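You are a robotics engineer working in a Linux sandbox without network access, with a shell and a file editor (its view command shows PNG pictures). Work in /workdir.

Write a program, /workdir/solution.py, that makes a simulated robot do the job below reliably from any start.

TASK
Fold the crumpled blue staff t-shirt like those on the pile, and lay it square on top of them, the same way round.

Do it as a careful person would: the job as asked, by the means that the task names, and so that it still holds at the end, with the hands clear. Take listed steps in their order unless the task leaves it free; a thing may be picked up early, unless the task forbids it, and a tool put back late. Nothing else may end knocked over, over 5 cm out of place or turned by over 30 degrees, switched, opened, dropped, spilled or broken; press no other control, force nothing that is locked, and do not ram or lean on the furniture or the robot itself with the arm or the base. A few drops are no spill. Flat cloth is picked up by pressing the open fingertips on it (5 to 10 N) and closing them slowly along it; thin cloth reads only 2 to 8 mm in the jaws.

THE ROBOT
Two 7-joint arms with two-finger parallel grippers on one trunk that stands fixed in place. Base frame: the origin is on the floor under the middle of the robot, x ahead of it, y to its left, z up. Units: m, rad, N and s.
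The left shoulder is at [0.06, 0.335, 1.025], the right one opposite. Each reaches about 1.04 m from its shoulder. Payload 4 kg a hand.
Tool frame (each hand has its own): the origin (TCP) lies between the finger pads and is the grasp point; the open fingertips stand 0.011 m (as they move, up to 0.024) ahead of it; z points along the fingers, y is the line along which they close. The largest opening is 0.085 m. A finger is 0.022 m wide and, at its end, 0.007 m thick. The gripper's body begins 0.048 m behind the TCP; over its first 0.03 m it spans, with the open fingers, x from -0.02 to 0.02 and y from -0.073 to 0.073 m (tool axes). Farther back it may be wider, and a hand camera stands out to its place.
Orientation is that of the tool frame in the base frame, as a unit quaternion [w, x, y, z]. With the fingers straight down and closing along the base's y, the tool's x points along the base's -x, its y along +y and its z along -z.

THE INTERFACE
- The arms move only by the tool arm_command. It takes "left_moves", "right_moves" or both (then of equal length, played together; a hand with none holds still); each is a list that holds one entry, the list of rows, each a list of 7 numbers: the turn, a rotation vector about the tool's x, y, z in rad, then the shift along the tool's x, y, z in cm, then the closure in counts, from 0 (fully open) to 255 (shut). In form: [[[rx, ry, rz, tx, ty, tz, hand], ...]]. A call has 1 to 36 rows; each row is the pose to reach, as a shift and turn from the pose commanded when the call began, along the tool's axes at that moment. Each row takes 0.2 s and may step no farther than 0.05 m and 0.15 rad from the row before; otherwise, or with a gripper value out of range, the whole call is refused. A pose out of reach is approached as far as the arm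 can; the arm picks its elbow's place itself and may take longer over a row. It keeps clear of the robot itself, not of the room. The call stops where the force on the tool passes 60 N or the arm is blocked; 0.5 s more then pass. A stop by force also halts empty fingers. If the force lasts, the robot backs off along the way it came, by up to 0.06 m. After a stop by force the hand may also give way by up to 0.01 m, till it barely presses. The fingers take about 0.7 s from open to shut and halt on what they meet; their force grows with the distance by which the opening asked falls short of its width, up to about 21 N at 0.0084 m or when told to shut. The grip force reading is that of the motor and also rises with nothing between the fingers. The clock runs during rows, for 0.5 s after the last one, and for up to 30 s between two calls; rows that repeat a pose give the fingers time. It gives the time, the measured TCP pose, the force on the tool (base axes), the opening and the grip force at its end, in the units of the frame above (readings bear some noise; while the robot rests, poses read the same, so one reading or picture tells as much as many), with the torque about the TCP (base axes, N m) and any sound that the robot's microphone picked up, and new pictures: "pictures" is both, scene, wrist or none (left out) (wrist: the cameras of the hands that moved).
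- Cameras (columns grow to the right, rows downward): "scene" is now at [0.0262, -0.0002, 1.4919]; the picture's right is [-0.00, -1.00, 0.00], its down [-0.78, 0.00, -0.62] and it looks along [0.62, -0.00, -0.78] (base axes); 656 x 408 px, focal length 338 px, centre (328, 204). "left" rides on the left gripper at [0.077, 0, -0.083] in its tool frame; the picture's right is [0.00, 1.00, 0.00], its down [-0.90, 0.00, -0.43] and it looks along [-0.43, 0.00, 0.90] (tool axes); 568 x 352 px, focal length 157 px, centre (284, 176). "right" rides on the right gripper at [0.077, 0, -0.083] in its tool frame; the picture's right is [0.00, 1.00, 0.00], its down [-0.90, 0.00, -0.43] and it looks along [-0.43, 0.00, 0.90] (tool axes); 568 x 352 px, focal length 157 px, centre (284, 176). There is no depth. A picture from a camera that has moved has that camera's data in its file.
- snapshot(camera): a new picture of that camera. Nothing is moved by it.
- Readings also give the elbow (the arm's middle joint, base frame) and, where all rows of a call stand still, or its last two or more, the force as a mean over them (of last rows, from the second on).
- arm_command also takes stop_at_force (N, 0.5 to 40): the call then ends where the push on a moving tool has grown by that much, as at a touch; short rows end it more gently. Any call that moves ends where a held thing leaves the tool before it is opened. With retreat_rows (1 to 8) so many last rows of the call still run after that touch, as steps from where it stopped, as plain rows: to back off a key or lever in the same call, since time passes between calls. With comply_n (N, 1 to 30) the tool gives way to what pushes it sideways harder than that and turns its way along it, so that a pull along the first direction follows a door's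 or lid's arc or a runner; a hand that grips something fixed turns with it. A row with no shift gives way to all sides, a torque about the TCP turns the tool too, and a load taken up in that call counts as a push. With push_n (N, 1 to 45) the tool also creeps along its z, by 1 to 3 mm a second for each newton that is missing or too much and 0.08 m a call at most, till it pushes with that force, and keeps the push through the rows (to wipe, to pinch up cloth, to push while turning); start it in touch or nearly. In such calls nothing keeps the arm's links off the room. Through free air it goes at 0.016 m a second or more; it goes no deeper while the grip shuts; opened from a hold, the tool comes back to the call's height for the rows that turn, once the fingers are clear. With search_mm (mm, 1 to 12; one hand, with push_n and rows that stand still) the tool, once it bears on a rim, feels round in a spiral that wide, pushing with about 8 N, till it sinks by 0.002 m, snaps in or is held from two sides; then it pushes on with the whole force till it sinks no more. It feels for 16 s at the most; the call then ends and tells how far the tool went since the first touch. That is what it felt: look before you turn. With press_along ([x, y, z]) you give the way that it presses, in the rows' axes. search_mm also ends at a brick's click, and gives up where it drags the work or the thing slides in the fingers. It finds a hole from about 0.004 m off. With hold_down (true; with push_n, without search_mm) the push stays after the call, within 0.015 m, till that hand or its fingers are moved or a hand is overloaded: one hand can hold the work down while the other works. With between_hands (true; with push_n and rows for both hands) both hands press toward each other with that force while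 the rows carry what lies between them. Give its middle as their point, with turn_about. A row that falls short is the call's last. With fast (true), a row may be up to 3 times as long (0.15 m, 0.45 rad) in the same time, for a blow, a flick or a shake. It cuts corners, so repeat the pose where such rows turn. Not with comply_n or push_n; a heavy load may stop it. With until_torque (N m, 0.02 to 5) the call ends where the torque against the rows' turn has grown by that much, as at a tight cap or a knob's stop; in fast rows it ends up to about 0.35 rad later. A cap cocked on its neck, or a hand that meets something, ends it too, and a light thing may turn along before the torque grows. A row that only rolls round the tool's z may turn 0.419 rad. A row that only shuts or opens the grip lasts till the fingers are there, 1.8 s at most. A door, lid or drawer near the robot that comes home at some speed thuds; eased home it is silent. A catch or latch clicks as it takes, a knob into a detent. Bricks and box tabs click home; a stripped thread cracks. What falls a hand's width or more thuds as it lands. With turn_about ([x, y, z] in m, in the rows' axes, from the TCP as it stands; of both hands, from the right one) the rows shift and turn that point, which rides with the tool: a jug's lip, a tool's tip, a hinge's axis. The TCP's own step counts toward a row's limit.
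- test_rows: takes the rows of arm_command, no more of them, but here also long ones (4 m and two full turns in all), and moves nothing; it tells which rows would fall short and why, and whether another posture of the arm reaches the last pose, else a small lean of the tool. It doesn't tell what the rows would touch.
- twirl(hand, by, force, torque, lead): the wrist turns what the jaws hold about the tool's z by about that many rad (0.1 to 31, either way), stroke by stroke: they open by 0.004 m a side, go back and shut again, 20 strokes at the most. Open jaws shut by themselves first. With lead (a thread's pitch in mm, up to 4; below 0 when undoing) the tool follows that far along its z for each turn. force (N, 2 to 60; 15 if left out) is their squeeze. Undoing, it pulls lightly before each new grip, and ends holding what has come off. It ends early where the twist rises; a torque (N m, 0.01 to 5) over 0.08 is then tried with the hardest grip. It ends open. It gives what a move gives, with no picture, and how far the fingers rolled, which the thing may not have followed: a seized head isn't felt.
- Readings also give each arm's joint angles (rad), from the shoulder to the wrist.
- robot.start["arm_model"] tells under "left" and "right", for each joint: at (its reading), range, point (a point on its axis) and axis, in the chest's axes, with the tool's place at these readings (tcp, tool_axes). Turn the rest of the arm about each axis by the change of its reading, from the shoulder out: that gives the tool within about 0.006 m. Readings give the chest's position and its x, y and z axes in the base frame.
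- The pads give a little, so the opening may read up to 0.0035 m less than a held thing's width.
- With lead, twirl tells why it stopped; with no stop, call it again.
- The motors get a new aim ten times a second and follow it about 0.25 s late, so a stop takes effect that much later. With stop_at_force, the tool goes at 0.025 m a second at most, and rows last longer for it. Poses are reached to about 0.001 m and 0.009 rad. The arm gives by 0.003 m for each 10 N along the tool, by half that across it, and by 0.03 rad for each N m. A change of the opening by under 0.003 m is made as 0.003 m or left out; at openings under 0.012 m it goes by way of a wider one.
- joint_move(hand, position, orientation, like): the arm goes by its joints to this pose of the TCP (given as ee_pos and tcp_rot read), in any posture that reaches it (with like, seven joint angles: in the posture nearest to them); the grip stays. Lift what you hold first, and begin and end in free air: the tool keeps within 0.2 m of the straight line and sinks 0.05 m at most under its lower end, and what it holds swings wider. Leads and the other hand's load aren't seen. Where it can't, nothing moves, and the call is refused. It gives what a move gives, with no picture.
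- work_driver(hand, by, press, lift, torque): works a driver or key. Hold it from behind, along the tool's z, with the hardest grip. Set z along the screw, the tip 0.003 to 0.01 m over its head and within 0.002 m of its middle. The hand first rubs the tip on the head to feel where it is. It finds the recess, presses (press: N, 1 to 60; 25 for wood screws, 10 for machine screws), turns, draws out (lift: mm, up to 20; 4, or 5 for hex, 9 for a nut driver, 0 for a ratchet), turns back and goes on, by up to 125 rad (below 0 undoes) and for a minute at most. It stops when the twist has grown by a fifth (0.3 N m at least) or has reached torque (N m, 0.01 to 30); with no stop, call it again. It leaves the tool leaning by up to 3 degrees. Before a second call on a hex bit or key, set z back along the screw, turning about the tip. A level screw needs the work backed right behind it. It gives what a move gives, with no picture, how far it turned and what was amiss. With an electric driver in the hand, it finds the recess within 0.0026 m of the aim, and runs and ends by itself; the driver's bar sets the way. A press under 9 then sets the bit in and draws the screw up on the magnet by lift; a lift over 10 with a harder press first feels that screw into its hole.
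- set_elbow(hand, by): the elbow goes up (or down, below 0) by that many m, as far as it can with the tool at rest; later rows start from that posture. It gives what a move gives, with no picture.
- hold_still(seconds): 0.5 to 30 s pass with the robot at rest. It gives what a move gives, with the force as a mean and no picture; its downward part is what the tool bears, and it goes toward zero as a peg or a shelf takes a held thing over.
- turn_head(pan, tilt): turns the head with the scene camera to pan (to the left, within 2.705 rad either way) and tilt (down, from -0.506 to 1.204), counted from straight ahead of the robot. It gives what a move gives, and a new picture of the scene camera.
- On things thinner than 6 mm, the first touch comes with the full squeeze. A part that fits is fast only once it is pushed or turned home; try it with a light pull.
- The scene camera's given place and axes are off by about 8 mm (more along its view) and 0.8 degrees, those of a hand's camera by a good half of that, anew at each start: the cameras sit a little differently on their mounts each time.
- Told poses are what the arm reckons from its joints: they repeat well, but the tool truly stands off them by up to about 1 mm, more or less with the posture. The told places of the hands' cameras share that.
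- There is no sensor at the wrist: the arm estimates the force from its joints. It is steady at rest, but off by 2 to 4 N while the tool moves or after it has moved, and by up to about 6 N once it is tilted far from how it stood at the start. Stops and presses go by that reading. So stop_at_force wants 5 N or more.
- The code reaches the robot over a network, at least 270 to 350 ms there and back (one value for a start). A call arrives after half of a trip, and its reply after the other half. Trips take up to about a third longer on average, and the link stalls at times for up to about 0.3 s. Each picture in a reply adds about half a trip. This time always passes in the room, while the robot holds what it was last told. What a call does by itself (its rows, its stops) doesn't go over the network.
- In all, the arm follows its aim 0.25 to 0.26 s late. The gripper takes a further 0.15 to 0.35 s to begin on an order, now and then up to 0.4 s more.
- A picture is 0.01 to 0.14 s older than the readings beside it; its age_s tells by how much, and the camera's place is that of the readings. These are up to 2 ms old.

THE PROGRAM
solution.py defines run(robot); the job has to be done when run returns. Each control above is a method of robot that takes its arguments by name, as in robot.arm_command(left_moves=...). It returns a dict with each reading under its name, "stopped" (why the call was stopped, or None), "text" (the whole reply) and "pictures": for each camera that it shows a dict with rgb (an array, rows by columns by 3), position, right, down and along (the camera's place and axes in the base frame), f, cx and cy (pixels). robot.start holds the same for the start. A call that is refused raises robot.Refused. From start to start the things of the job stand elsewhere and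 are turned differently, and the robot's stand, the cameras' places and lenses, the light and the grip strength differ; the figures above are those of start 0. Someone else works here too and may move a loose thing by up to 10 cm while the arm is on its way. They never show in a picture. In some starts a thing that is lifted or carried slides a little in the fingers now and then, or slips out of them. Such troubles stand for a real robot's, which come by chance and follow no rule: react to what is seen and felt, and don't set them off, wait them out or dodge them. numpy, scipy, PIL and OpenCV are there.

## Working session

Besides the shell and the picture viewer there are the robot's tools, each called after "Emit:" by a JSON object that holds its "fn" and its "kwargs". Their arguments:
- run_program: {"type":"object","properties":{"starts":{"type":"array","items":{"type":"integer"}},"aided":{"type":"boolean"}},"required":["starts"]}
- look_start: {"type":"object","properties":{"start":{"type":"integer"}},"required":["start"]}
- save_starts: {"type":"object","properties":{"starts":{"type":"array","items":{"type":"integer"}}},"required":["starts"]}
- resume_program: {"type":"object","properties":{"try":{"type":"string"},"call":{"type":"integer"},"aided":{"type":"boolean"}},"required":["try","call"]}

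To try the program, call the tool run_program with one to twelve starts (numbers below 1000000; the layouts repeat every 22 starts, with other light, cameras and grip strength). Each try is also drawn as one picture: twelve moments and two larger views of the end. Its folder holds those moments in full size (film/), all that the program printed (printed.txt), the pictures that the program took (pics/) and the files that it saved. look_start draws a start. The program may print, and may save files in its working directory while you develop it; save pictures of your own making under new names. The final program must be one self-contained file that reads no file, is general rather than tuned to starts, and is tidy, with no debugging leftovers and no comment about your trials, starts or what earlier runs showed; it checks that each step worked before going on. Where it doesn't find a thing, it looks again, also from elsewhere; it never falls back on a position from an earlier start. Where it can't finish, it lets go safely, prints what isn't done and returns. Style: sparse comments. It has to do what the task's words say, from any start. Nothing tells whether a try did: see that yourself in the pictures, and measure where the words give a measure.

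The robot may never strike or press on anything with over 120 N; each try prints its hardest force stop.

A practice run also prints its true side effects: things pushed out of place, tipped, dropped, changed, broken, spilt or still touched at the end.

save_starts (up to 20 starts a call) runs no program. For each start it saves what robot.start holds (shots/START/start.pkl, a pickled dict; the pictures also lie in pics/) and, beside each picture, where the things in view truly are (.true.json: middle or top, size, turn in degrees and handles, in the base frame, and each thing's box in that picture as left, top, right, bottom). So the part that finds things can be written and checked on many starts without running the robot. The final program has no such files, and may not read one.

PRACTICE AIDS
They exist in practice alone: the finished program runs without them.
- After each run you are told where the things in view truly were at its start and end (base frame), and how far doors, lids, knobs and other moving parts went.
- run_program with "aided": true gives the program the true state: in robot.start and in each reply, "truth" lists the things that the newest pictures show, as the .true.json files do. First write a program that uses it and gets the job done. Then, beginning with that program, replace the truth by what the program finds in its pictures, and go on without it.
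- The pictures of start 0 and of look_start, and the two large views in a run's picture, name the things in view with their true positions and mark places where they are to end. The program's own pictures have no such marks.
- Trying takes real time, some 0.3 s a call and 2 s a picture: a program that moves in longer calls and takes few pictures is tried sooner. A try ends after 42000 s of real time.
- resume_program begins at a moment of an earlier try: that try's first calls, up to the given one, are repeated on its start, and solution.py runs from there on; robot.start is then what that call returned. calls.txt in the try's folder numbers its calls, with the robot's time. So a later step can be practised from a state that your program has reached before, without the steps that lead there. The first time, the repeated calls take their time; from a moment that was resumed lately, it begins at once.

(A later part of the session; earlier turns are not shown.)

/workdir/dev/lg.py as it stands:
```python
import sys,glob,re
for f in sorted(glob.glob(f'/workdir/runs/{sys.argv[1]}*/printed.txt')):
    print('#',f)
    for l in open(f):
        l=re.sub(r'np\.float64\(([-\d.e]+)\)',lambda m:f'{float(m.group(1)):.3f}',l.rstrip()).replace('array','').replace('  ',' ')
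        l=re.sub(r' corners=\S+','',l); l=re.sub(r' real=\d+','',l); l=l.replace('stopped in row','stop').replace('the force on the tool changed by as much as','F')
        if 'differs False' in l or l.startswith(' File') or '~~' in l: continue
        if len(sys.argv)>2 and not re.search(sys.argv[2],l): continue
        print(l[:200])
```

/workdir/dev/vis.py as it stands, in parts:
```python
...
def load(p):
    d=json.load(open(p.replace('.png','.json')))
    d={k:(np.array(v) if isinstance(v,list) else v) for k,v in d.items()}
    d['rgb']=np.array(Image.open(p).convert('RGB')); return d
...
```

```bash
cd /workdir/src; cat p3_rig.py; cat dev_tail.py; cat build.sh; cat ../dev/mkx.py
```

```text
# ---------------------------------------------------------------- arms

HANDS = ("left", "right")
SIDE = {"left": 1, "right": -1}
SHOULDER = {h: np.array([0.06, 0.335 * s, 1.025]) for h, s in SIDE.items()}
UPPER_ARM, FOREARM, HAND_LENGTH = 0.421, 0.314, 0.31
TIP = 0.016
REACH = 1.03
SHUT = 255


def frame(yaw, lean):
    """Fingers down and rolled by yaw, then leaning by a vector (rad) that tells where they point."""
    return rotvec([lean[1], -lean[0], 0]) @ rotvec([0, 0, yaw]) @ np.diag([-1.0, 1.0, -1.0])


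def strain(hand, p, leans):
    """By how much the arm's span and its wrist's bend fall short of p, for each lean."""
    a = np.linalg.norm(leans, axis=1)
    along = np.c_[leans * np.sinc(a / PI)[:, None], -np.cos(a)]
    wrist = p - SHOULDER[hand] - (HAND_LENGTH + TIP) * along
    span, flat = np.linalg.norm(wrist, axis=1), np.linalg.norm(wrist[:, :2], axis=1)
    elbow = np.arccos(np.clip((span ** 2 + FOREARM ** 2 - UPPER_ARM ** 2) / (2 * span * FOREARM), -1, 1))
    rise = np.arctan2(wrist[:, 2], flat) - elbow
    forearm = np.c_[wrist[:, :2] * (np.cos(rise) / flat)[:, None], np.sin(rise)]
    bend = np.arccos(np.clip((forearm * along).sum(1), -1, 1))
    return np.maximum(span - 0.715, 0) + 0.1 * np.maximum(bend - 1.75, 0)


def reaching_lean(hand, p, lean):
    """The given lean, plus the least lean away from the shoulder with which the arm reaches p."""
    leans = lean + np.outer(np.arange(0, 2.4, 0.004), unit((p - SHOULDER[hand])[:2]))
    return leans[np.argmin(strain(hand, p, leans))]


def farthest(hand, y, z):
    """The largest x that a hand reaches at this y and z."""
    return SHOULDER[hand][0] + np.sqrt(REACH ** 2 - ((SHOULDER[hand][1:] - (y, z)) ** 2).sum())


def level_lean(hand, p, yaw, ahead=0):
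    """A lean that reaches p with both fingertips level and the camera clear of the table, or None."""
    leans = np.outer(sorted(np.arange(-0.85, 0.45, 0.02), key=lambda a: abs(a - ahead * np.cos(yaw))), heading(yaw))
    fits = strain(hand, p, leans) == 0
    return leans[np.argmax(fits)] if fits.any() else None


class Rig:
    """Moves the points between the fingertips through states [x, y, z, yaw, closure, lean x, lean y]."""

    def __init__(self, robot):
        self.robot, self.read = robot, dict(robot.start)
        self.aim, self.at = {}, {}
        for h in HANDS:
            p, R = self.aim[h] = self.measured(h)
            lean = np.arccos(np.clip(-R[2, 2], -1, 1)) * unit(R[:2, 2])
            yaw = -bearing((frame(0, lean).T @ R)[:2, 0])
            yaw = SIDE[h] * ((SIDE[h] * yaw + 0.6) % (2 * PI) - 0.6)
            closure = SHUT if self.gap(h) < 0.015 else max(SHUT * (1 - self.gap(h) / 0.085), 0)
            self.at[h] = np.array([*p, yaw, closure, *lean])

    def measured(self, h):
        R = Rot.from_quat(np.roll(self.read[h + "_tcp_rot"], -1)).as_matrix()
        return self.read[h + "_ee_pos"] + TIP * R[:, 2], R

    def gap(self, h):
        return self.read[h + "_finger_gap"]

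    def picture(self, camera):
        return self.read["pictures"].get(camera) or self.robot.snapshot(camera=camera)["pictures"][camera]

    @staticmethod
    def turn_of(h, state):
        return frame(state[3], reaching_lean(h, state[:3], state[5:]))

    def plan(self, ways):
        """States, one a row, through the legs of both hands in step."""
        at, paths, u = dict(self.at), {h: [] for h in ways}, np.linspace(0, 1, 41)
        for k in range(max(map(len, ways.values()))):
            legs = {h: way[k] if k < len(way) else {} for h, way in ways.items()}
            pace, cost, to = min(leg.get("pace", 0.046) for leg in legs.values()), np.full(40, 1e-6), {}
            for h, leg in legs.items():
                s = to[h] = at[h].copy()
                s[:2], s[2], s[3] = leg.get("xy", s[:2]), leg.get("z", s[2]), leg.get("yaw", s[3])
                s[4], s[5:] = leg.get("grip", s[4]), leg.get("lean", s[5:])
                s[:3] += leg.get("by", 0)
                turns = Rot.from_matrix([self.turn_of(h, state) for state in at[h] + np.outer(u, s - at[h])])
                cost = np.maximum(cost, (turns[:-1].inv() * turns[1:]).magnitude() / 0.125)
                cost = np.maximum(cost, np.linalg.norm((s - at[h])[:3]) / 40 / pace)
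            total = np.r_[0, np.cumsum(cost)]
            n = max(int(np.ceil(total[-1] - 1e-3)), *(leg.get("rows", 1) for leg in legs.values()))
            for h in ways:
                paths[h] += [at[h] + f * (to[h] - at[h]) for f in np.interp(np.arange(1, n + 1) / n, total / total[-1], u)]
            at = to
        return {h: np.array(path) for h, path in paths.items()}

    def rows(self, paths):
        """The paths as rows from the commanded poses, with steps that are too long split."""
        table = []
        for h, path in paths.items():
            p0, R0 = self.aim[h]
            rows = [np.r_[np.zeros(6), self.at[h][4]]]
            for s in path:
                R = self.turn_of(h, s)
                turn, shift = turn_between(R0, R), R0.T @ (s[:3] - p0 - TIP * (R[:, 2] - R0[:, 2]))
                turn = min((turn, turn - 2 * PI * unit(turn)), key=lambda t: np.linalg.norm(t - rows[-1][:3]))
                rows.append(np.r_[turn, 100 * shift, s[4]])
            table.append(rows)
        table, steps = np.swapaxes(table, 0, 1), []
        for a, b in zip(table, table[1:]):
            turn = (Rot.from_rotvec(a[:, :3]).inv() * Rot.from_rotvec(b[:, :3])).magnitude().max()
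            n = int(max(turn / 0.145, np.linalg.norm((b - a)[:, 3:6], axis=1).max() / 4.9)) + 1
            steps += [a + (b - a) * (i + 1) / n for i in range(n)]
        return {h + "_moves": [[[*map(float, r[i, :6]), int(round(r[i, 6]))] for r in steps]] for i, h in enumerate(paths)}

    def move(self, ways, pictures="none", **options):
        """Runs each hand's legs (dicts of xy, z, by, yaw, grip, lean, rows, pace); gives why it stopped, or None."""
        paths = self.plan(ways)
        for _ in range(8):
            left = len(next(iter(paths.values())))
            size = -(-left // -(-left // 30))
            parts = {h: path[:size] for h, path in paths.items()}
            rows = {key: [moves[0][:36]] for key, moves in self.rows(parts).items()}
            reply = self.robot.arm_command(**rows, pictures=pictures if size == left else "none", **options)
            self.read = {**self.read, "pictures": {}, **reply}
            misses = np.max([np.linalg.norm(parts[h][:, :3] - self.measured(h)[0], axis=1) for h in parts], axis=0)
            pushed = "push_n" in options
            done = size if pushed or (misses[-1] < 0.025 and not reply["stopped"]) else size - np.argmin(misses[::-1])
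            for h in parts:
                self.follow(h, parts[h][done - 1], reply["stopped"], pushed)
            if reply["stopped"] or done == left:
                return reply["stopped"]
            paths = {h: path[done:] for h, path in paths.items()}
        return "the arms fall short"

    def follow(self, h, state, stopped, pushed):
        """Keeps the pose that the next rows count from in step with the arm."""
        p, R = self.measured(h)
        off = np.linalg.norm(p - state[:3])
        state = self.at[h] = np.r_[p if stopped or pushed or off > 0.025 else state[:3], state[3:]]
        meant = self.turn_of(h, state)
        astray = stopped or np.linalg.norm(turn_between(meant, R)) > (0.025 if pushed else 0.012)
        self.aim[h] = p if off > 0.002 else state[:3].copy(), R if astray else meant


# ================= DEV
import time as _time, pickle as _pickle
np.set_printoptions(suppress=True, precision=3, linewidth=220)
_T0 = _time.time()
DEV_PICS = True
def _truth(self, piles=False):
    s = ''
    for t in self.read.get('truth', []):
        if 'staff' in t['name']:
            s += '\n      ' + ' '.join(f'{k}={v}'.replace(' ', '') for k, v in t.items() if k not in ('name', 'box', 'centre'))
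        elif piles and 'folded' in t['name']:
            s += f"\n      pile {t['centre']} {t['yaw']}"
    return s
_move = Rig.move
def _logged(self, ways, pictures='none', **o):
    import sys
    name = sys._getframe(1).f_code.co_name
    if name == 'carry': name = sys._getframe(2).f_code.co_name
    if DEV_PICS and pictures == 'none' and name in ('stretch', 'lift'): pictures = 'scene'
    why = _move(self, ways, pictures, **o)
    s = f"[{name}] t={self.read['clock']:.1f} real={_time.time() - _T0:.0f} {(why or '')[:90]}"
    for h in ways:
        p = self.measured(h)[0]
        s += f" | {h[0]} {p} e={1000 * np.linalg.norm(p - self.at[h][:3]):.0f}/{1000 * np.linalg.norm(turn_between(self.turn_of(h, self.at[h]), self.measured(h)[1])):.0f} F={np.round(self.read[h + '_force'], 0)} g={1000 * self.gap(h):.1f}"
    txt = self.read.get('text', '')
    if 'short' in txt[:400] or 'sound' in txt or 'thud' in txt: s += '\n      TEXT ' + ' '.join(l for l in txt.split('\n') if any(w in l for w in ('short', 'sound', 'thud')))[:300]
    print(s + (_truth(self, True) if name in ('look',) else ''), flush=True)
    return why
Rig.move = _logged
def _wrap(name):
    f = getattr(Job, name)
    def g(self, *a, **k):
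        r = f(self, *a, **k)
        show = lambda v: (v.origin, round(np.degrees(v.angle), 1)) if isinstance(v, Pose) else show(v[0]) if isinstance(v, tuple) and isinstance(v[0], Pose) else v
        print('  ==', name, show(r), {'find_pile': lambda: show(self.pile), 'measure_fold': lambda: self.fold_drop, 'inspect': lambda: (show(self.under), show(self.pile)),
              'survey': lambda: (self.table, self.print_z, self.near_edge, self.left_edge)}.get(name, lambda: '')(), flush=True)
        return r
    setattr(Job, name, g)
for _n in ('survey', 'find_pile', 'mark', 'measure_fold', 'lying_flat', 'cross_spots', 'side_spots', 'corner_spots', 'differs', 'spread', 'sweep_flap', 'inspect', 'single_hold', 'check_smooth'):
    _wrap(_n)
_look = Watcher.look
def _look2(self, *a):
    _look(self, *a)
    keep = {k: v for k, v in self.__dict__.items() if k in ('mounts', 'table', 'print_z', 'pile_top', 'near_edge', 'left_edge', 'pile', 'home', 'expected', 'fold_drop', 'tried', 'swept', 'at', 'aim')}
    keep = {k: (('pose', v.origin, v.angle) if isinstance(v, Pose) else v) for k, v in keep.items()}
    _pickle.dump(keep, open(f"state_{self.read['clock']:.1f}.pkl", 'wb'))
Watcher.look = _look2
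def restore(robot, blob):
    job = Job(robot)
    for k, v in _pickle.loads(blob).items():
        if k in ('at', 'aim'): continue
        setattr(job, k, Pose(*v[1:]) if isinstance(v, tuple) and len(v) == 3 and isinstance(v[0], str) else v)
    return job

_init = Rig.__init__
def _init2(self, robot):
    _init(self, robot)
    class R:
        def __getattr__(r, k): return getattr(robot, k)
        def arm_command(r, **k):
            rep = robot.arm_command(**k)
            txt = ' '.join(l for l in rep.get('text', '').split('\n') if not any(l.startswith(w) for w in ('left_', 'right_', 'clock', 'chest', 'head', 'truth')))
            if not rep['stopped'] and any(w in txt for w in ('short', 'reach', 'clear', 'itself')): print('      SAID', txt[:420], flush=True)
            self.text = rep.get('text', '')
            return rep
    self.robot = R()
Rig.__init__ = _init2
def closeups(job):
    c = job.pile.origin
    job.move({'right': [dict(xy=PARK['right'], z=1.05, lean=(0, 0))], 'left': [dict(xy=c + [0, 0.4], z=0.95, yaw=0.5 * PI, lean=(0, -0.6), grip=0)]})
    job.move({'left': [dict(z=0.8, lean=(0, -1.3))]}, 'wrist')
_fold = Job.fold
def _fold2(self):
    _fold(self); closeups(self)
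Job.fold = _fold2

_fls = Job.take_side
def _fls2(self, mark, across, z, far):
    if z > self.table + 0.02: self.check_smooth(mark, z, (-0.11, 0.14), 1)
    _fls(self, mark, across, z, far)
Job.take_side = _fls2
#!/bin/bash
# build.sh [dev [extra.py]]
cd /workdir/src
cat p0_head.py p1_view.py p2_shapes.py p3_rig.py p4_job.py > /workdir/solution.py
[ "$1" = dev ] && cat dev_tail.py $2 >> /workdir/solution.py
python3 -m py_compile /workdir/solution.py
"""mkx.py state.pkl body.py -> builds solution.py that restores the job and runs body(job, robot)"""
import sys,subprocess
blob=open(sys.argv[1],'rb').read()
src=open(sys.argv[2]).read()
open('/workdir/src/extra.py','w').write(f"\nBLOB = {blob!r}\n{src}\ndef run(robot):\n    job = restore(robot, BLOB)\n    job.see(job.picture('scene'))\n    body(job, robot)\n")
subprocess.run(['./build.sh','dev','extra.py'],cwd='/workdir/src',check=True)
```

```bash
cd /workdir/src; sed -n 268,345p p4_job.py; cat p2_shapes.py
```

```text
FIRST_RUN = 0.555
CROSS_FOLD = 0.338
CROSS_REACH = (0.218, 0.195)
RIGHT_FOLD, LEFT_FOLD = 0.131, 0.144
FROM_FOLD, FROM_HEM, FROM_COLLAR = 0.032, 0.047, 0.068
GATHER = 0.026
OVERSHOOT = 0.038
BOTH_REACH = -0.19
ATTEMPTS = 4


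class Job(Handler):

    def __init__(self, robot):
        super().__init__(robot)
        self.home, self.under, self.tried, self.swept = None, None, [], False

    def insist(self, step):
        """Runs a step, and again after a new look if something was moved meanwhile."""
        for _ in range(4):
            try:
                return step()
            except Moved:
                self.look()
        raise Mishap("things keep moving")

    def try_grab(self, spots, yaws, z, pinch):
        """Whether a grab worked; spots where it did not are not tried again."""
        try:
            self.grab(spots, yaws, z, pinch)
        except Mishap:
            self.tried += [(spot,) for h, spot in spots.items() if not self.holds(h)]
            return False
        return True

    def spread(self):
        """Lifts and lays the shirt till it lies flat, print up, across the table; gives its pose."""
        self.tried = []
        for _ in range(9):
            pose = self.insist(self.spread_once)
            if pose:
                return pose
        raise Mishap("the shirt would not lie flat")

    def spread_once(self):
        self.check_pile()
        mask = self.shirt()
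        pose = fit_shirt(mask)
        flat = self.lying_flat(pose, mask)
        if flat and self.cross_spots(flat):
            return None if self.sweep_flap(flat, mask) else flat
        side = self.side_spots(pose, mask) if area(mask) > 0.2 else None
        spots, yaws = side or self.corner_spots(mask)
        if not self.try_grab(spots, yaws, self.table, FIRM if side else LIGHT) or len(spots) == 1:
            return self.recover()
        y, z, half = np.mean(self.free_span()), self.table, self.line()[1]
        run, height, slant = FIRST_RUN, 0.68, 0
        if side:
            left, right = pose.local([spots[h] for h in HANDS])
            y += 0.03 * np.sign(right[0] - left[0])
            run, height = 0.225 + abs(left[1] + right[1]) / 2, 0.41 + abs(left[1] + right[1]) / 2
            slant = (abs(right[1]) - abs(left[1])) / abs(right[0] - left[0])
        goal = Pose((self.near_edge + run, y), PI / 2 + slant)
        self.lift(goal, run + 0.09, z + height)
        self.stretch(0.05 if side else max(0.385 - half, 0.02))
        ends = {h: goal.at([SIDE[h] * self.line()[1], 0]) for h in HANDS}
        beyond = max(0, *(p[0] - farthest(h, p[1], z + 0.04) for h, p in ends.items()))
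        goal, run = goal.shifted([0, beyond]), run - beyond
        self.tried, self.swept = [tuple(ends.values())], False
        self.lay(goal, [(run + 0.07, z + 0.38), (0.25, z + 0.17), (0.03, z + 0.06), (0, z + (0.025 if side else 0.04))])

    def sweep_flap(self, pose, mask):
        """Brushes the far edge open if it lies turned over, as it would be caught in the cross fold."""
        far = -np.sign(pose.angle)
        width = 0.001 * sample(mask, pose.at([(CROSS_FOLD - LENGTH, far * d) for d in np.arange(0, 0.26, 0.001)])).sum()
        if self.swept or width > HALF_BODY - 0.022:
            return False


# ---------------------------------------------------------------- shapes

# The shirt's frame: origin between the collar's peaks, x toward the collar, y to the left of that.
LENGTH, HALF_BODY, HALF_SPAN = 0.68, 0.237, 0.365
HALF_SHIRT = np.array([(-LENGTH, 0), (-LENGTH, -0.234), (-0.27, -0.243), (-0.28, -0.3), (-0.16, -HALF_SPAN),
                       (-0.06, -0.205), (0, -0.078), (-0.018, -0.04), (-0.02, 0)])
SHIRT = np.vstack([HALF_SHIRT, HALF_SHIRT[-2:0:-1] * [1, -1]])
PRINT_DROP = 0.224
FOLDED = np.array([0.36, 0.28])
PILE_PRINT_DROP = 0.048
PRINT_SKEW = 0.015


class Pose:
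    """A frame on the table."""

    def __init__(self, origin, angle):
        self.origin, self.angle = np.asarray(origin, float), wrapped(angle)
        self.axes = np.array([heading(angle), heading(angle + PI / 2)])

    def at(self, local):
        return self.origin + np.asarray(local, float) @ self.axes

    def local(self, xy):
        return (np.asarray(xy, float) - self.origin) @ self.axes.T

    def shifted(self, local):
        return Pose(self.at(local), self.angle)


def box(size):
    return np.array([(-1, -1), (1, -1), (1, 1), (-1, 1)]) * np.asarray(size) / 2


def rim(polygon, step=0.005):
    """Evenly spaced points round a polygon, counterclockwise, and their outward normals."""
    polygon = np.asarray(polygon, float)
    if cv2.contourArea(polygon.astype(np.float32), oriented=True) < 0:
        polygon = polygon[::-1]
    closed = np.vstack([polygon, polygon[:1]])
    way = np.r_[0, np.cumsum(np.linalg.norm(np.diff(closed, axis=0), axis=1))]
    points = np.c_[tuple(np.interp(np.arange(0, way[-1] - step / 2, step), way, c) for c in closed.T)]
    along = np.roll(points, -2, 0) - np.roll(points, 2, 0)
    return points, along[:, ::-1] * [1, -1] / (np.linalg.norm(along, axis=1, keepdims=True) + 1e-9)


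class Edge:
    """The outline of a mask, to which model outlines are fitted."""

    def __init__(self, mask):
        self.points, self.normals = rim(outline(mask), CELL)
        self.tree = cKDTree(np.c_[self.points, 0.015 * self.normals])

    def nearest(self, model, pose):
        return self.tree.query(np.c_[pose.at(model[0]), 0.015 * model[1] @ pose.axes])

    def matches(self, model, pose, within=0.012):
        return self.nearest(model, pose)[0] < within

    def snap(self, model, pose, scales=(0.06, 0.04, 0.03, 0.02, 0.015, 0.01, 0.01, 0.007, 0.007)):
        for scale in scales:
            miss, k = self.nearest(model, pose)
            points, n = pose.at(model[0]), self.normals[k]
            middle = points.mean(0)
            arm = points - middle
            J = np.c_[n, arm[:, 0] * n[:, 1] - arm[:, 1] * n[:, 0]]
            weighted = J.T / (1 + (miss / scale) ** 2) ** 2
            step = np.linalg.solve(weighted @ J + np.diag([0.3, 0.3, 0.01]), weighted @ ((self.points[k] - points) * n).sum(1))
            pose = Pose(Pose(middle + step[:2], step[2]).at(pose.origin - middle), pose.angle + step[2])
        return pose


def part(model, chosen):
    return model[0][chosen], model[1][chosen]


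def prints(top, white):
    """The whole prints in a top view, as poses with x toward the collar."""
    labels, n = ndi.label(grown(white, 0.012))
    found = []
    for k in range(1, n + 1):
        patch, red = labels == k, top[..., 0]
        if area(patch) < 0.008:
            continue
        ground = np.median(red[patch & ~grown(white, 0.005)])
        weight = np.clip(red[patch] - ground - 0.15 * (np.percentile(red[patch], 95) - ground), 0, None)
        middle = np.average(MAP[patch], 0, weight)
        spread, axes = np.linalg.eigh(np.cov(MAP[patch].T, aweights=weight))
        up = axes[:, 0] * -np.sign(weight @ ((MAP[patch] - middle) @ axes[:, 0]) ** 3)
        if 0.041 < spread[1] ** 0.5 < 0.062 and 0.012 < spread[0] ** 0.5 < 0.028:
            found.append(Pose(middle, bearing(up) - PRINT_SKEW))
    return found


def fit_shirt(mask):
    """The pose at which most of the spread shirt's outline lies on the mask's."""
    edge, model, middle = Edge(mask), rim(SHIRT, 0.012), MAP[mask].mean(0)
    tries = [Pose(middle, a).shifted([0.31 + dx, dy]) for a in np.arange(0, 2 * PI, PI / 8)
             for dx, dy in ((0, 0), (0.05, 0), (-0.05, 0), (0, 0.06), (0, -0.06))]
    return max((edge.snap(model, p) for p in tries), key=lambda p: np.exp(-(edge.nearest(model, p)[0] / 0.012) ** 2).sum())


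def corners(top, mask):
    """Spots just inside the corners of the cloth, each with a merit that is high for sharp and smooth ones."""
    points = rim(outline(mask), CELL)[0]
    ahead, behind = np.roll(points, -12, 0) - points, np.roll(points, 12, 0) - points
    opening = np.angle((behind @ [1, 1j]) / (ahead @ [1, 1j])) % (2 * PI)
    shade = np.log(top[..., 2] + 10)
    creases = abs(ndi.gaussian_filter(shade, 1.2) - ndi.gaussian_filter(shade, 3))
    inner, found = grown(mask, -0.012), []
    for k in np.flatnonzero((opening == ndi.minimum_filter1d(opening, 25, mode="wrap")) & (opening < 2.4)):
        inward = unit(ahead[k] + behind[k])
        spot = points[k] + inward * min(0.019 / np.sin(opening[k] / 2), 0.04)
        near = inner & (np.linalg.norm(MAP - spot, axis=2) < 0.035)
        if near.sum() > 20:
            found.append((spot, -max(opening[k] - 1.7, 0) - min(20 * creases[near].mean(), 1.0)))
    return found
```

```bash
cd /workdir; ls runs | tail -30; ls runs/028_start8; cat runs/028_start8/calls.txt | tail -50; python3 dev/lg.py 028_start8 | tail -50
```

```text
018_start13
018_start2
018_start3
018_start4
018_start5
018_start6
018_start7
018_start8
018_start9
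019_start1
019_start6
020_start0
020_start3
021_start0
021_start5
022_start0
023_start0
023_start5
024_start13
024_start2
024_start6
024_start8
025_start2
025_start8
026_start8
027_start8
028_start8
029_start10
029_start4
030_start0
calls.txt
film
film.png
pics
printed.txt
solution.py
state_134.0.pkl
state_151.8.pkl
state_194.8.pkl
state_238.4.pkl
state_277.1.pkl
state_304.5.pkl
state_318.2.pkl
37 151.8 s arm_command
38 155.5 s arm_command
39 157.6 s arm_command
40 159.6 s arm_command
41 161.5 s arm_command
42 166.7 s arm_command
43 169.4 s arm_command
44 176.2 s arm_command
45 181.4 s arm_command
46 185.9 s arm_command
47 187.4 s arm_command
48 194.8 s arm_command
49 198.1 s arm_command
50 200.6 s arm_command
51 203.2 s arm_command
52 205.1 s arm_command
53 211.0 s arm_command
54 214.4 s arm_command
55 222.1 s arm_command
56 225.5 s arm_command
57 229.4 s arm_command
58 230.9 s arm_command
59 238.4 s arm_command
60 241.9 s arm_command
61 243.8 s arm_command
62 245.8 s arm_command
63 247.8 s arm_command
64 253.1 s arm_command
65 255.0 s arm_command
66 262.6 s arm_command
67 265.6 s arm_command
68 268.3 s arm_command
69 270.6 s arm_command
70 277.1 s arm_command
71 281.6 s arm_command
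72 283.5 s arm_command
73 285.5 s arm_command
74 287.4 s arm_command
75 291.4 s arm_command
76 293.4 s arm_command
77 294.9 s arm_command
78 300.0 s arm_command
79 304.5 s arm_command
80 309.2 s arm_command
81 311.2 s arm_command
82 313.8 s arm_command
83 315.8 s arm_command
84 318.2 s arm_command
85 323.1 s arm_command
86 326.1 s arm_command
 == measure_fold (([0.659, 0.139]), 90.900) 0.128
[grab] t=166.7 | r [0.528 0.04 0.843] e=3/7 F=[ 2. -2. 0.] g=58.5 | l [0.525 0.29 0.841] e=1/4 F=[ 2. -0. -1.] g=58.5
[grab] t=169.4 | r [0.529 0.041 0.75 ] e=1/7 F=[ 1. -1. 2.] g=58.5 | l [0.525 0.29 0.75 ] e=1/4 F=[ 1. -0. -0.] g=58.5
[grab] t=176.2 | r [0.531 0.042 0.752] e=0/7 F=[ 0. 0. 10.] g=7.7 | l [0.528 0.29 0.752] e=0/7 F=[ 1. -0. 10.] g=7.1
[lift] t=181.4 | l [ 0.795 -0.141 1.286] e=8/11 F=[-4. -0. -1.] g=6.5 | r [ 0.545 -0.143 1.283] e=8/7 F=[ 4. 1. -0.] g=7.1
[lay] t=185.9 | l [0.801 0.277 0.801] e=3/6 F=[-2. -0. 0.] g=6.0 | r [0.542 0.275 0.804] e=4/4 F=[ 4. -1. 2.] g=6.8
[lay] t=187.4 | l [0.799 0.33 0.762] e=1/3 F=[-0. 2. 1.] g=6.0 | r [0.543 0.332 0.762] e=3/8 F=[ 3. -0. 4.] g=6.8
[look] t=194.8 | l [0.48 0.62 1.049] e=1/6 F=[ 2. -1. -0.] g=42.0 | r [ 0.422 -0.679 1.046] e=5/6 F=[-0. -1. -0.] g=42.0
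   top_z=0.795 own_corners=[[0.832,0.286,0.742],[0.808,-0.018,0.742],[0.727,-0.128,0.792],[0.737,0.201,0.743]] lies_open=0.44 neck=[0.863,0.206,0.742]
[mark] t=198.1 | l [0.596 0.219 1.03 ] e=1/3 F=[-1. 1. -1.] g=84.8
 == mark (([0.639, 0.224]), 3.000)
 == measure_fold (([0.639, 0.224]), 3.000) 0.131
[grab] t=211.0 | l [0.547 0.088 0.84 ] e=1/6 F=[2. 1. 0.] g=60.0 | r [0.79 0.101 0.841] e=2/5 F=[1. 1. 1.] g=58.0
[grab] t=214.4 | l [0.547 0.087 0.753] e=1/5 F=[ 0. -1. -2.] g=58.0 | r [0.793 0.1  0.754] e=0/6 F=[-1. 0. 2.] g=58.5
[grab] t=222.1 | l [0.549 0.085 0.755] e=0/14 F=[ 0. -2. 10.] g=7.1 | r [0.794 0.104 0.756] e=0/11 F=[ 0. 0. 10.] g=6.8
[lift] t=225.5 | l [0.515 0.144 1.253] e=8/7 F=[ 4. 0. -2.] g=6.5 | r [0.771 0.159 1.251] e=10/12 F=[-3. 0. -0.] g=6.5
[lay] t=229.4 | l [ 0.56 -0.283 0.841] e=2/6 F=[ 1. -0. -1.] g=6.5 | r [ 0.81 -0.257 0.839] e=3/3 F=[1. 2. 1.] g=6.5
[lay] t=230.9 | l [ 0.562 -0.338 0.803] e=2/3 F=[1. 3. 6.] g=6.5 | r [ 0.814 -0.316 0.802] e=2/5 F=[-0. 0. 2.] g=6.5
[look] t=238.4 | l [0.478 0.62 1.048] e=3/10 F=[-0. -0. -0.] g=41.7 | r [ 0.421 -0.683 1.049] e=3/3 F=[ 1. -1. 0.] g=41.1
   top_z=0.812 own_corners=[[0.824,-0.026,0.742],[0.81,-0.214,0.785],[0.714,-0.153,0.78],[0.721,0.099,0.741]] lies_open=0.39 neck=[0.871,-0.228,0.781]
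[mark] t=241.9 | r [ 0.597 -0.222 1.075] e=1/8 F=[ 1. -0. 1.] g=85.2
 == mark (([ 0.657, -0.229]), 2.800)
[grab] t=253.1 | l [ 0.552 -0.09  0.879] e=1/1 F=[-0. 1. 0.] g=57.6 | r [ 0.796 -0.077 0.88 ] e=1/10 F=[2. 0. 1.] g=57.1
[grab] t=255.0 | l [ 0.551 -0.09  0.792] e=0/1 F=[2. 0. 0.] g=57.6 | r [ 0.796 -0.077 0.79 ] e=2/9 F=[1. 0. 1.] g=57.6
[grab] t=262.6 | l [ 0.554 -0.095 0.794] e=0/17 F=[ 0. -3. 10.] g=6.5 | r [ 0.797 -0.079 0.793] e=0/11 F=[ 2. -2. 10.] g=7.1
[lift] t=265.6 | l [ 0.557 -0.286 1.014] e=12/4 F=[ 2. 1. -0.] g=4.4 | r [ 0.809 -0.267 1.015] e=10/10 F=[-0. 1. 0.] g=6.0
[lay] t=268.3 | l [ 0.545 -0.126 0.841] e=1/5 F=[-0. -1. -1.] g=4.4 | r [ 0.793 -0.103 0.839] e=2/7 F=[ 1. 0. -0.] g=6.0
[lay] t=270.6 | l [ 0.541 -0.077 0.806] e=1/4 F=[1. 0. 0.] g=4.4 | r [ 0.789 -0.055 0.807] e=1/7 F=[-0. 0. 0.] g=6.5
[look] t=277.1 | l [0.479 0.62 1.051] e=1/7 F=[-0. 0. -1.] g=41.7 | r [ 0.422 -0.68  1.051] e=2/6 F=[ 1. -0. 1.] g=42.3
   top_z=0.823 own_corners=[[0.812,-0.119,0.781],[0.808,-0.207,0.782],[0.712,-0.149,0.78],[0.737,-0.216,0.8]] lies_open=0.3 neck=[0.869,-0.183,0.781]
[mark] t=281.6 | r [ 0.594 -0.186 1.085] e=1/6 F=[ 2. -0. 1.] g=84.8
 == mark (([ 0.651, -0.188]), 6.000)
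 == inspect None ((([0.048, 0.001]), -0.900), (([ 0.698, -0.181]), 5.200))
[slide_pile] t=291.4 | r [0.681 0.008 0.859] e=3/5 F=[1. 1. 2.] g=84.8
[slide_pile] t=293.4 | r [0.684 0.008 0.768] e=2/4 F=[0. 0. 2.] g=84.8
[slide_pile] t=294.9 | r [0.684 0.008 0.743] e=4/10 F=[0. 1. 7.] g=85.2
[slide_pile] t=300.0 | r [ 0.704 -0.407 0.738] e=2/5 F=[1. 4. 5.] g=85.7
[look] t=304.5 | l [0.479 0.62 1.051] e=1/7 F=[ 0. 1. -0.] g=41.7 | r [ 0.422 -0.682 1.049] e=3/7 F=[ 0. -2. 2.] g=84.8
   top_z=0.823 own_corners=[[0.831,-0.479,0.781],[0.825,-0.567,0.782],[0.73,-0.508,0.78],[0.754,-0.575,0.8]] lies_open=0.3 neck=[0.886,-0.544,0.781]
   pile [0.719, -0.552, 0.769] -87.0
   pile [0.723, -0.554, 0.749] -89.0
[mark] t=309.2 | r [ 0.604 -0.555 1.084] e=1/6 F=[ 2. -1. 1.] g=84.8
 == mark (([ 0.669, -0.544]), 5.300)
 == inspect None ((([0.048, 0.001]), -0.900), (([ 0.716, -0.538]), 4.400))
[look] t=318.2 | l [0.479 0.62 1.051] e=1/7 F=[1. 2. 0.] g=41.7 | r [ 0.419 -0.681 1.05 ] e=1/7 F=[ 1. -1. 0.] g=84.8
   top_z=0.823 own_corners=[[0.831,-0.479,0.781],[0.825,-0.567,0.782],[0.73,-0.508,0.78],[0.754,-0.575,0.8]] lies_open=0.3 neck=[0.886,-0.544,0.781]
   pile [0.719, -0.552, 0.769] -87.0
   pile [0.723, -0.554, 0.749] -89.0
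[closeups] t=323.1 | r [ 0.419 -0.68  1.05 ] e=1/6 F=[ 1. -0. 1.] g=84.8 | l [ 0.716 -0.137 0.951] e=2/3 F=[ 2. -2. 1.] g=83.6
[closeups] t=326.1 | l [ 0.717 -0.138 0.801] e=1/5 F=[ 1. -1. -1.] g=83.6
```

```bash
cd /workdir; for r in 023_start0 023_start5 024_start2 024_start6 024_start8 024_start13 025_start2 025_start8 026_start8 027_start8 028_start8 029_start4 029_start10; do echo == $r; python3 dev/lg.py $r | grep -E "^\[grab\].* 0\.(78|79|80)[0-9]*\] e.*g=[0-9]\.[0-9]|^\[lift\].* 1\.0[0-3]" | cut -c1-170; done
```

```text
== 023_start0
[grab] t=300.9 | l [ 0.56 -0.085 0.794] e=0/8 F=[ 2. 3. 10.] g=4.8 | r [ 0.811 -0.075 0.793] e=0/13 F=[-2. -2. 10.] g=6.4
[lift] t=306.9 | l [ 0.559 -0.292 1.011] e=15/15 F=[3. 3. 1.] g=4.4 | r [ 0.816 -0.277 1.013] e=13/7 F=[-3. 2. 1.] g=4.8
== 023_start5
[grab] t=244.4 | l [ 0.546 -0.089 0.795] e=0/7 F=[-2. -2. 10.] g=3.6 | r [ 0.794 -0.074 0.792] e=0/17 F=[-2. 4. 10.] g=3.6
[grab] t=250.9 | r [ 0.798 -0.074 0.793] e=0/2 F=[-1. -1. 12.] g=7.3
[lift] t=257.8 | l [ 0.55 -0.291 1.019] e=6/7 F=[ 1. -2. 1.] g=3.6 | r [ 0.812 -0.274 1.01 ] e=14/13 F=[-3. 3. -3.] g=6.4
== 024_start2
[grab] t=295.9 | l [ 0.526 -0.094 0.794] e=0/13 F=[-4. -2. 10.] g=4.5 | r [ 0.757 -0.067 0.793] e=0/9 F=[-1. 0. 11.] g=3.5
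[grab] t=306.1 | r [ 0.75 -0.067 0.793] e=0/8 F=[-2. -1. 11.] g=6.4
[lift] t=309.0 | l [ 0.55 -0.287 1.018] e=8/9 F=[ 4. -2. 1.] g=4.0 | r [ 0.782 -0.274 1.015] e=10/8 F=[-2. 0. 0.] g=6.1
== 024_start6
[grab] t=241.2 | l [ 0.533 -0.087 0.794] e=0/11 F=[-1. -1. 9.] g=3.2 | r [ 0.761 -0.065 0.792] e=0/13 F=[-1. 2. 10.] g=4.3
[grab] t=251.4 | r [ 0.755 -0.065 0.792] e=0/11 F=[-2. -2. 11.] g=5.9
[lift] t=254.2 | l [ 0.548 -0.29  1.017] e=8/13 F=[ 2. 1. -1.] g=2.3 | r [ 0.777 -0.272 1.013] e=12/3 F=[-1. 0. -1.] g=4.3
== 024_start8
[grab] t=281.8 | l [ 0.537 -0.074 0.792] e=0/11 F=[-2. -1. 10.] g=6.5 | r [ 0.754 -0.089 0.793] e=0/5 F=[ 0. -1. 9.] g=6.8
[lift] t=285.4 | l [ 0.542 -0.291 1.017] e=9/7 F=[-1. -0. -1.] g=4.4 | r [ 0.767 -0.273 1.016] e=9/6 F=[2. 0. 0.] g=4.8
== 024_start13
[grab] t=356.1 | l [ 0.528 -0.094 0.793] e=0/13 F=[ 2. 1. 10.] g=4.2 | r [ 0.753 -0.069 0.792] e=0/20 F=[ 0. 2. 10.] g=5.3
[lift] t=359.1 | l [ 0.542 -0.296 1.018] e=8/8 F=[ 0. 1. -2.] g=3.4 | r [ 0.776 -0.274 1.013] e=13/4 F=[-2. 0. -0.] g=4.6
== 025_start2
[grab] t=290.9 | l [ 0.561 -0.092 0.794] e=0/5 F=[ 2. -0. 10.] g=4.5 | r [ 0.801 -0.08  0.794] e=0/13 F=[-2. 1. 10.] g=6.1
[lift] t=293.9 | l [ 0.563 -0.291 1.015] e=10/5 F=[ 3. -2. 1.] g=4.5 | r [ 0.811 -0.278 1.012] e=14/5 F=[-2. 0. 1.] g=6.1
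== 025_start8
[grab] t=246.4 | l [ 0.575 -0.09  0.793] e=0/16 F=[ 2. -0. 11.] g=6.5 | r [ 0.821 -0.076 0.793] e=0/25 F=[ 2. 2. 10.] g=4.4
[grab] t=258.1 | r [ 0.816 -0.08  0.794] e=0/15 F=[ 2. -4. 11.] g=7.1
[lift] t=261.2 | l [ 0.562 -0.288 1.013] e=12/5 F=[-0. 1. -1.] g=4.4 | r [ 0.81 -0.264 1.014] e=12/4 F=[-0. -0. 2.] g=6.5
== 026_start8
== 027_start8
== 028_start8
[grab] t=262.6 | l [ 0.554 -0.095 0.794] e=0/17 F=[ 0. -3. 10.] g=6.5 | r [ 0.797 -0.079 0.793] e=0/11 F=[ 2. -2. 10.] g=7.1
[lift] t=265.6 | l [ 0.557 -0.286 1.014] e=12/4 F=[ 2. 1. -0.] g=4.4 | r [ 0.809 -0.267 1.015] e=10/10 F=[-0. 1. 0.] g=6.0
== 029_start4
[grab] t=690.3 | r [ 0.821 -0.082 0.796] e=0/8 F=[1. 0. 8.] g=3.9
[grab] t=1116.7 | l [ 0.563 -0.102 0.795] e=0/3 F=[ 2. 3. 11.] g=7.3 | r [ 0.806 -0.08  0.793] e=0/7 F=[-1. -1. 10.] g=3.6
[grab] t=1125.6 | r [ 0.801 -0.082 0.793] e=0/9 F=[-0. -0. 11.] g=5.3
[grab] t=1136.5 | r [ 0.795 -0.085 0.792] e=0/5 F=[-2. 0. 12.] g=7.6
[lift] t=1139.4 | l [ 0.572 -0.294 1.018] e=7/13 F=[ 2. 0. -0.] g=6.4 | r [ 0.812 -0.27  1.011] e=14/12 F=[-3. 2. -2.] g=7.3
== 029_start10
[grab] t=440.0 | l [ 0.538 -0.089 0.795] e=0/6 F=[-1. -0. 10.] g=6.5 | r [ 0.771 -0.068 0.794] e=0/15 F=[ 2. -1. 9.] g=6.8
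[lift] t=442.9 | l [ 0.552 -0.29  1.015] e=10/10 F=[ 1. -0. -1.] g=4.3 | r [ 0.792 -0.274 1.016] e=9/9 F=[-0. 0. -1.] g=6.8
[grab] t=482.1 | r [ 0.824 -0.083 0.799] e=0/9 F=[-2. -1. 8.] g=4.3
[grab] t=862.5 | l [ 0.547 -0.091 0.794] e=0/9 F=[-1. 0. 11.] g=4.9 | r [ 0.793 -0.072 0.794] e=0/10 F=[-1. -4. 10.] g=4.0
[grab] t=872.7 | r [ 0.786 -0.072 0.794] e=0/17 F=[ 0. -2. 11.] g=7.2
[lift] t=875.6 | l [ 0.567 -0.289 1.016] e=9/7 F=[-1. 0. -1.] g=4.3 | r [ 0.813 -0.275 1.016] e=10/3 F=[-1. -2. 1.] g=6.5
```

```bash
cd /workdir; ls runs/024_start6 runs/023_start5; python3 dev/lg.py 024_start6 | tail -42 | head -28 | cut -c1-220; cat runs/024_start6/calls.txt | sed -n 45,70p; python3 -c "
import pickle,glob
for f in sorted(glob.glob('runs/024_start6/state_*.pkl')): print(f, list(pickle.load(open(f,'rb')).keys()))"
```

```text
runs/023_start5:
calls.txt
film
film.png
pics
printed.txt
solution.py
state_105.1.pkl
state_141.8.pkl
state_157.9.pkl
state_194.0.pkl
state_229.2.pkl
state_24.9.pkl
state_268.4.pkl
state_290.1.pkl
state_56.6.pkl
state_91.5.pkl

runs/024_start6:
calls.txt
film
film.png
pics
printed.txt
solution.py
state_131.1.pkl
state_147.3.pkl
state_186.7.pkl
state_222.9.pkl
state_26.2.pkl
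state_264.1.pkl
state_285.6.pkl
state_304.0.pkl
state_321.4.pkl
state_328.2.pkl
state_62.9.pkl
state_95.1.pkl
 == mark (([ 0.664, -0.222]), 4.000)
[grab] t=232.6 | l [ 0.529 -0.084 0.883] e=4/12 F=[-1. 1. -0.] g=59.6 | r [ 0.761 -0.069 0.882] e=3/9 F=[-0. -2. 0.] g=59.9
[grab] t=234.3 | l [ 0.531 -0.084 0.792] e=1/12 F=[ 0. 1. -0.] g=59.6 | r [ 0.76 -0.068 0.789] e=1/6 F=[-1. -2. -2.] g=59.9
[grab] t=241.2 | l [ 0.533 -0.087 0.794] e=0/11 F=[-1. -1. 9.] g=3.2 | r [ 0.761 -0.065 0.792] e=0/13 F=[-1. 2. 10.] g=4.3
[grab] t=243.1 | r [ 0.75 -0.068 0.81 ] e=10/5 F=[1. 0. 2.] g=65.2
[grab] t=244.3 | r [ 0.752 -0.066 0.79 ] e=0/5 F=[-1. -0. -2.] g=65.2
[grab] t=251.4 | r [ 0.755 -0.065 0.792] e=0/11 F=[-2. -2. 11.] g=5.9
[lift] t=254.2 | l [ 0.548 -0.29  1.017] e=8/13 F=[ 2. 1. -1.] g=2.3 | r [ 0.777 -0.272 1.013] e=12/3 F=[-1. 0. -1.] g=4.3
[lay] t=256.7 | l [ 0.536 -0.129 0.84 ] e=2/11 F=[ 0. 0. -0.] g=2.3 | r [ 0.763 -0.109 0.839] e=1/7 F=[-1. 1. -0.] g=4.3
[lay] t=258.4 | l [ 0.532 -0.079 0.806] e=2/11 F=[ 1. -1. -0.] g=2.9 | r [ 0.758 -0.059 0.805] e=1/6 F=[ 0. -0. 0.] g=4.3
[look] t=264.1 | l [0.481 0.621 1.048] e=2/11 F=[-0. 2. -1.] g=41.6 | r [ 0.42 -0.68  1.051] e=1/4 F=[-2. 0. -1.] g=41.6
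[mark] t=268.5 | r [ 0.593 -0.19  1.084] e=1/5 F=[-2. -0. 0.] g=84.8
 == mark (([ 0.672, -0.177]), 4.300)
 == inspect None ((([ 0.024, -0.01 ]), 1.000), (([ 0.696, -0.185]), 5.300))
[slide_pile] t=272.4 | r [0.681 0.005 0.858] e=2/4 F=[-2. 1. 0.] g=84.8
[slide_pile] t=275.2 | r [0.682 0.007 0.766] e=0/9 F=[-1. -0. -1.] g=84.8
[slide_pile] t=276.7 | r [0.682 0.007 0.743] e=4/3 F=[-2. -1. 5.] g=85.1
[slide_pile] t=280.3 | r [ 0.705 -0.255 0.739] e=2/1 F=[0. 2. 3.] g=85.1
[look] t=285.6 | l [0.481 0.62 1.05 ] e=1/13 F=[-1. 1. -0.] g=41.6 | r [ 0.419 -0.678 1.049] e=2/2 F=[-0. 1. 0.] g=84.8
[mark] t=290.2 | r [ 0.605 -0.405 1.084] e=1/5 F=[-1. 0. 0.] g=84.8
 == mark (([ 0.686, -0.382]), 3.700)
 == inspect None ((([ 0.024, -0.01 ]), 1.000), (([ 0.71, -0.39]), 4.700))
[slide_pile] t=294.1 | r [ 0.696 -0.2  0.857] e=3/5 F=[-1. -0. 0.] g=84.8
[slide_pile] t=296.8 | r [ 0.698 -0.198 0.767] e=1/3 F=[-3. -1. -1.] g=84.8
[slide_pile] t=298.3 | r [ 0.698 -0.198 0.74 ] e=1/5 F=[-2. -1. 2.] g=84.8
[slide_pile] t=299.8 | r [ 0.706 -0.255 0.74 ] e=1/3 F=[-2. 1. -0.] g=84.8
[look] t=304.0 | l [0.481 0.619 1.049] e=1/4 F=[ 0. -1. -1.] g=41.6 | r [ 0.421 -0.678 1.052] e=3/5 F=[-2. -1. -0.] g=84.8
[mark] t=308.1 | r [ 0.605 -0.405 1.084] e=1/2 F=[-3. -0. -1.] g=84.8
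45 178.0 s arm_command
46 179.4 s arm_command
47 186.7 s arm_command
48 189.8 s arm_command
49 196.7 s arm_command
50 199.1 s arm_command
51 207.0 s arm_command
52 210.5 s arm_command
53 214.2 s arm_command
54 216.0 s arm_command
55 222.9 s arm_command
56 227.1 s arm_command
57 232.6 s arm_command
58 234.3 s arm_command
59 241.2 s arm_command
60 243.1 s arm_command
61 244.3 s arm_command
62 251.4 s arm_command
63 254.2 s arm_command
64 256.7 s arm_command
65 258.4 s arm_command
66 264.1 s arm_command
67 268.5 s arm_command
68 272.4 s arm_command
69 275.2 s arm_command
70 276.7 s arm_command
runs/024_start6/state_131.1.pkl ['aim', 'at', 'home', 'tried', 'swept', 'mounts', 'table', 'left_edge', 'near_edge', 'print_z', 'pile', 'pile_top']
runs/024_start6/state_147.3.pkl ['aim', 'at', 'home', 'tried', 'swept', 'mounts', 'table', 'left_edge', 'near_edge', 'print_z', 'pile', 'pile_top', 'expected']
runs/024_start6/state_186.7.pkl ['aim', 'at', 'home', 'tried', 'swept', 'mounts', 'table', 'left_edge', 'near_edge', 'print_z', 'pile', 'pile_top', 'expected', 'fold_drop']
runs/024_start6/state_222.9.pkl ['aim', 'at', 'home', 'tried', 'swept', 'mounts', 'table', 'left_edge', 'near_edge', 'print_z', 'pile', 'pile_top', 'expected', 'fold_drop']
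runs/024_start6/state_26.2.pkl ['aim', 'at', 'home', 'tried', 'swept', 'mounts', 'table', 'left_edge', 'near_edge', 'print_z', 'pile', 'pile_top']
runs/024_start6/state_264.1.pkl ['aim', 'at', 'home', 'tried', 'swept', 'mounts', 'table', 'left_edge', 'near_edge', 'print_z', 'pile', 'pile_top', 'expected', 'fold_drop']
runs/024_start6/state_285.6.pkl ['aim', 'at', 'home', 'tried', 'swept', 'mounts', 'table', 'left_edge', 'near_edge', 'print_z', 'pile', 'pile_top', 'expected', 'fold_drop']
runs/024_start6/state_304.0.pkl ['aim', 'at', 'home', 'tried', 'swept', 'mounts', 'table', 'left_edge', 'near_edge', 'print_z', 'pile', 'pile_top', 'expected', 'fold_drop']
runs/024_start6/state_321.4.pkl ['aim', 'at', 'home', 'tried', 'swept', 'mounts', 'table', 'left_edge', 'near_edge', 'print_z', 'pile', 'pile_top', 'expected', 'fold_drop']
runs/024_start6/state_328.2.pkl ['aim', 'at', 'home', 'tried', 'swept', 'mounts', 'table', 'left_edge', 'near_edge', 'print_z', 'pile', 'pile_top', 'expected', 'fold_drop']
runs/024_start6/state_62.9.pkl ['aim', 'at', 'home', 'tried', 'swept', 'mounts', 'table', 'left_edge', 'near_edge', 'print_z', 'pile', 'pile_top']
runs/024_start6/state_95.1.pkl ['aim', 'at', 'home', 'tried', 'swept', 'mounts', 'table', 'left_edge', 'near_edge', 'print_z', 'pile', 'pile_top']
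```

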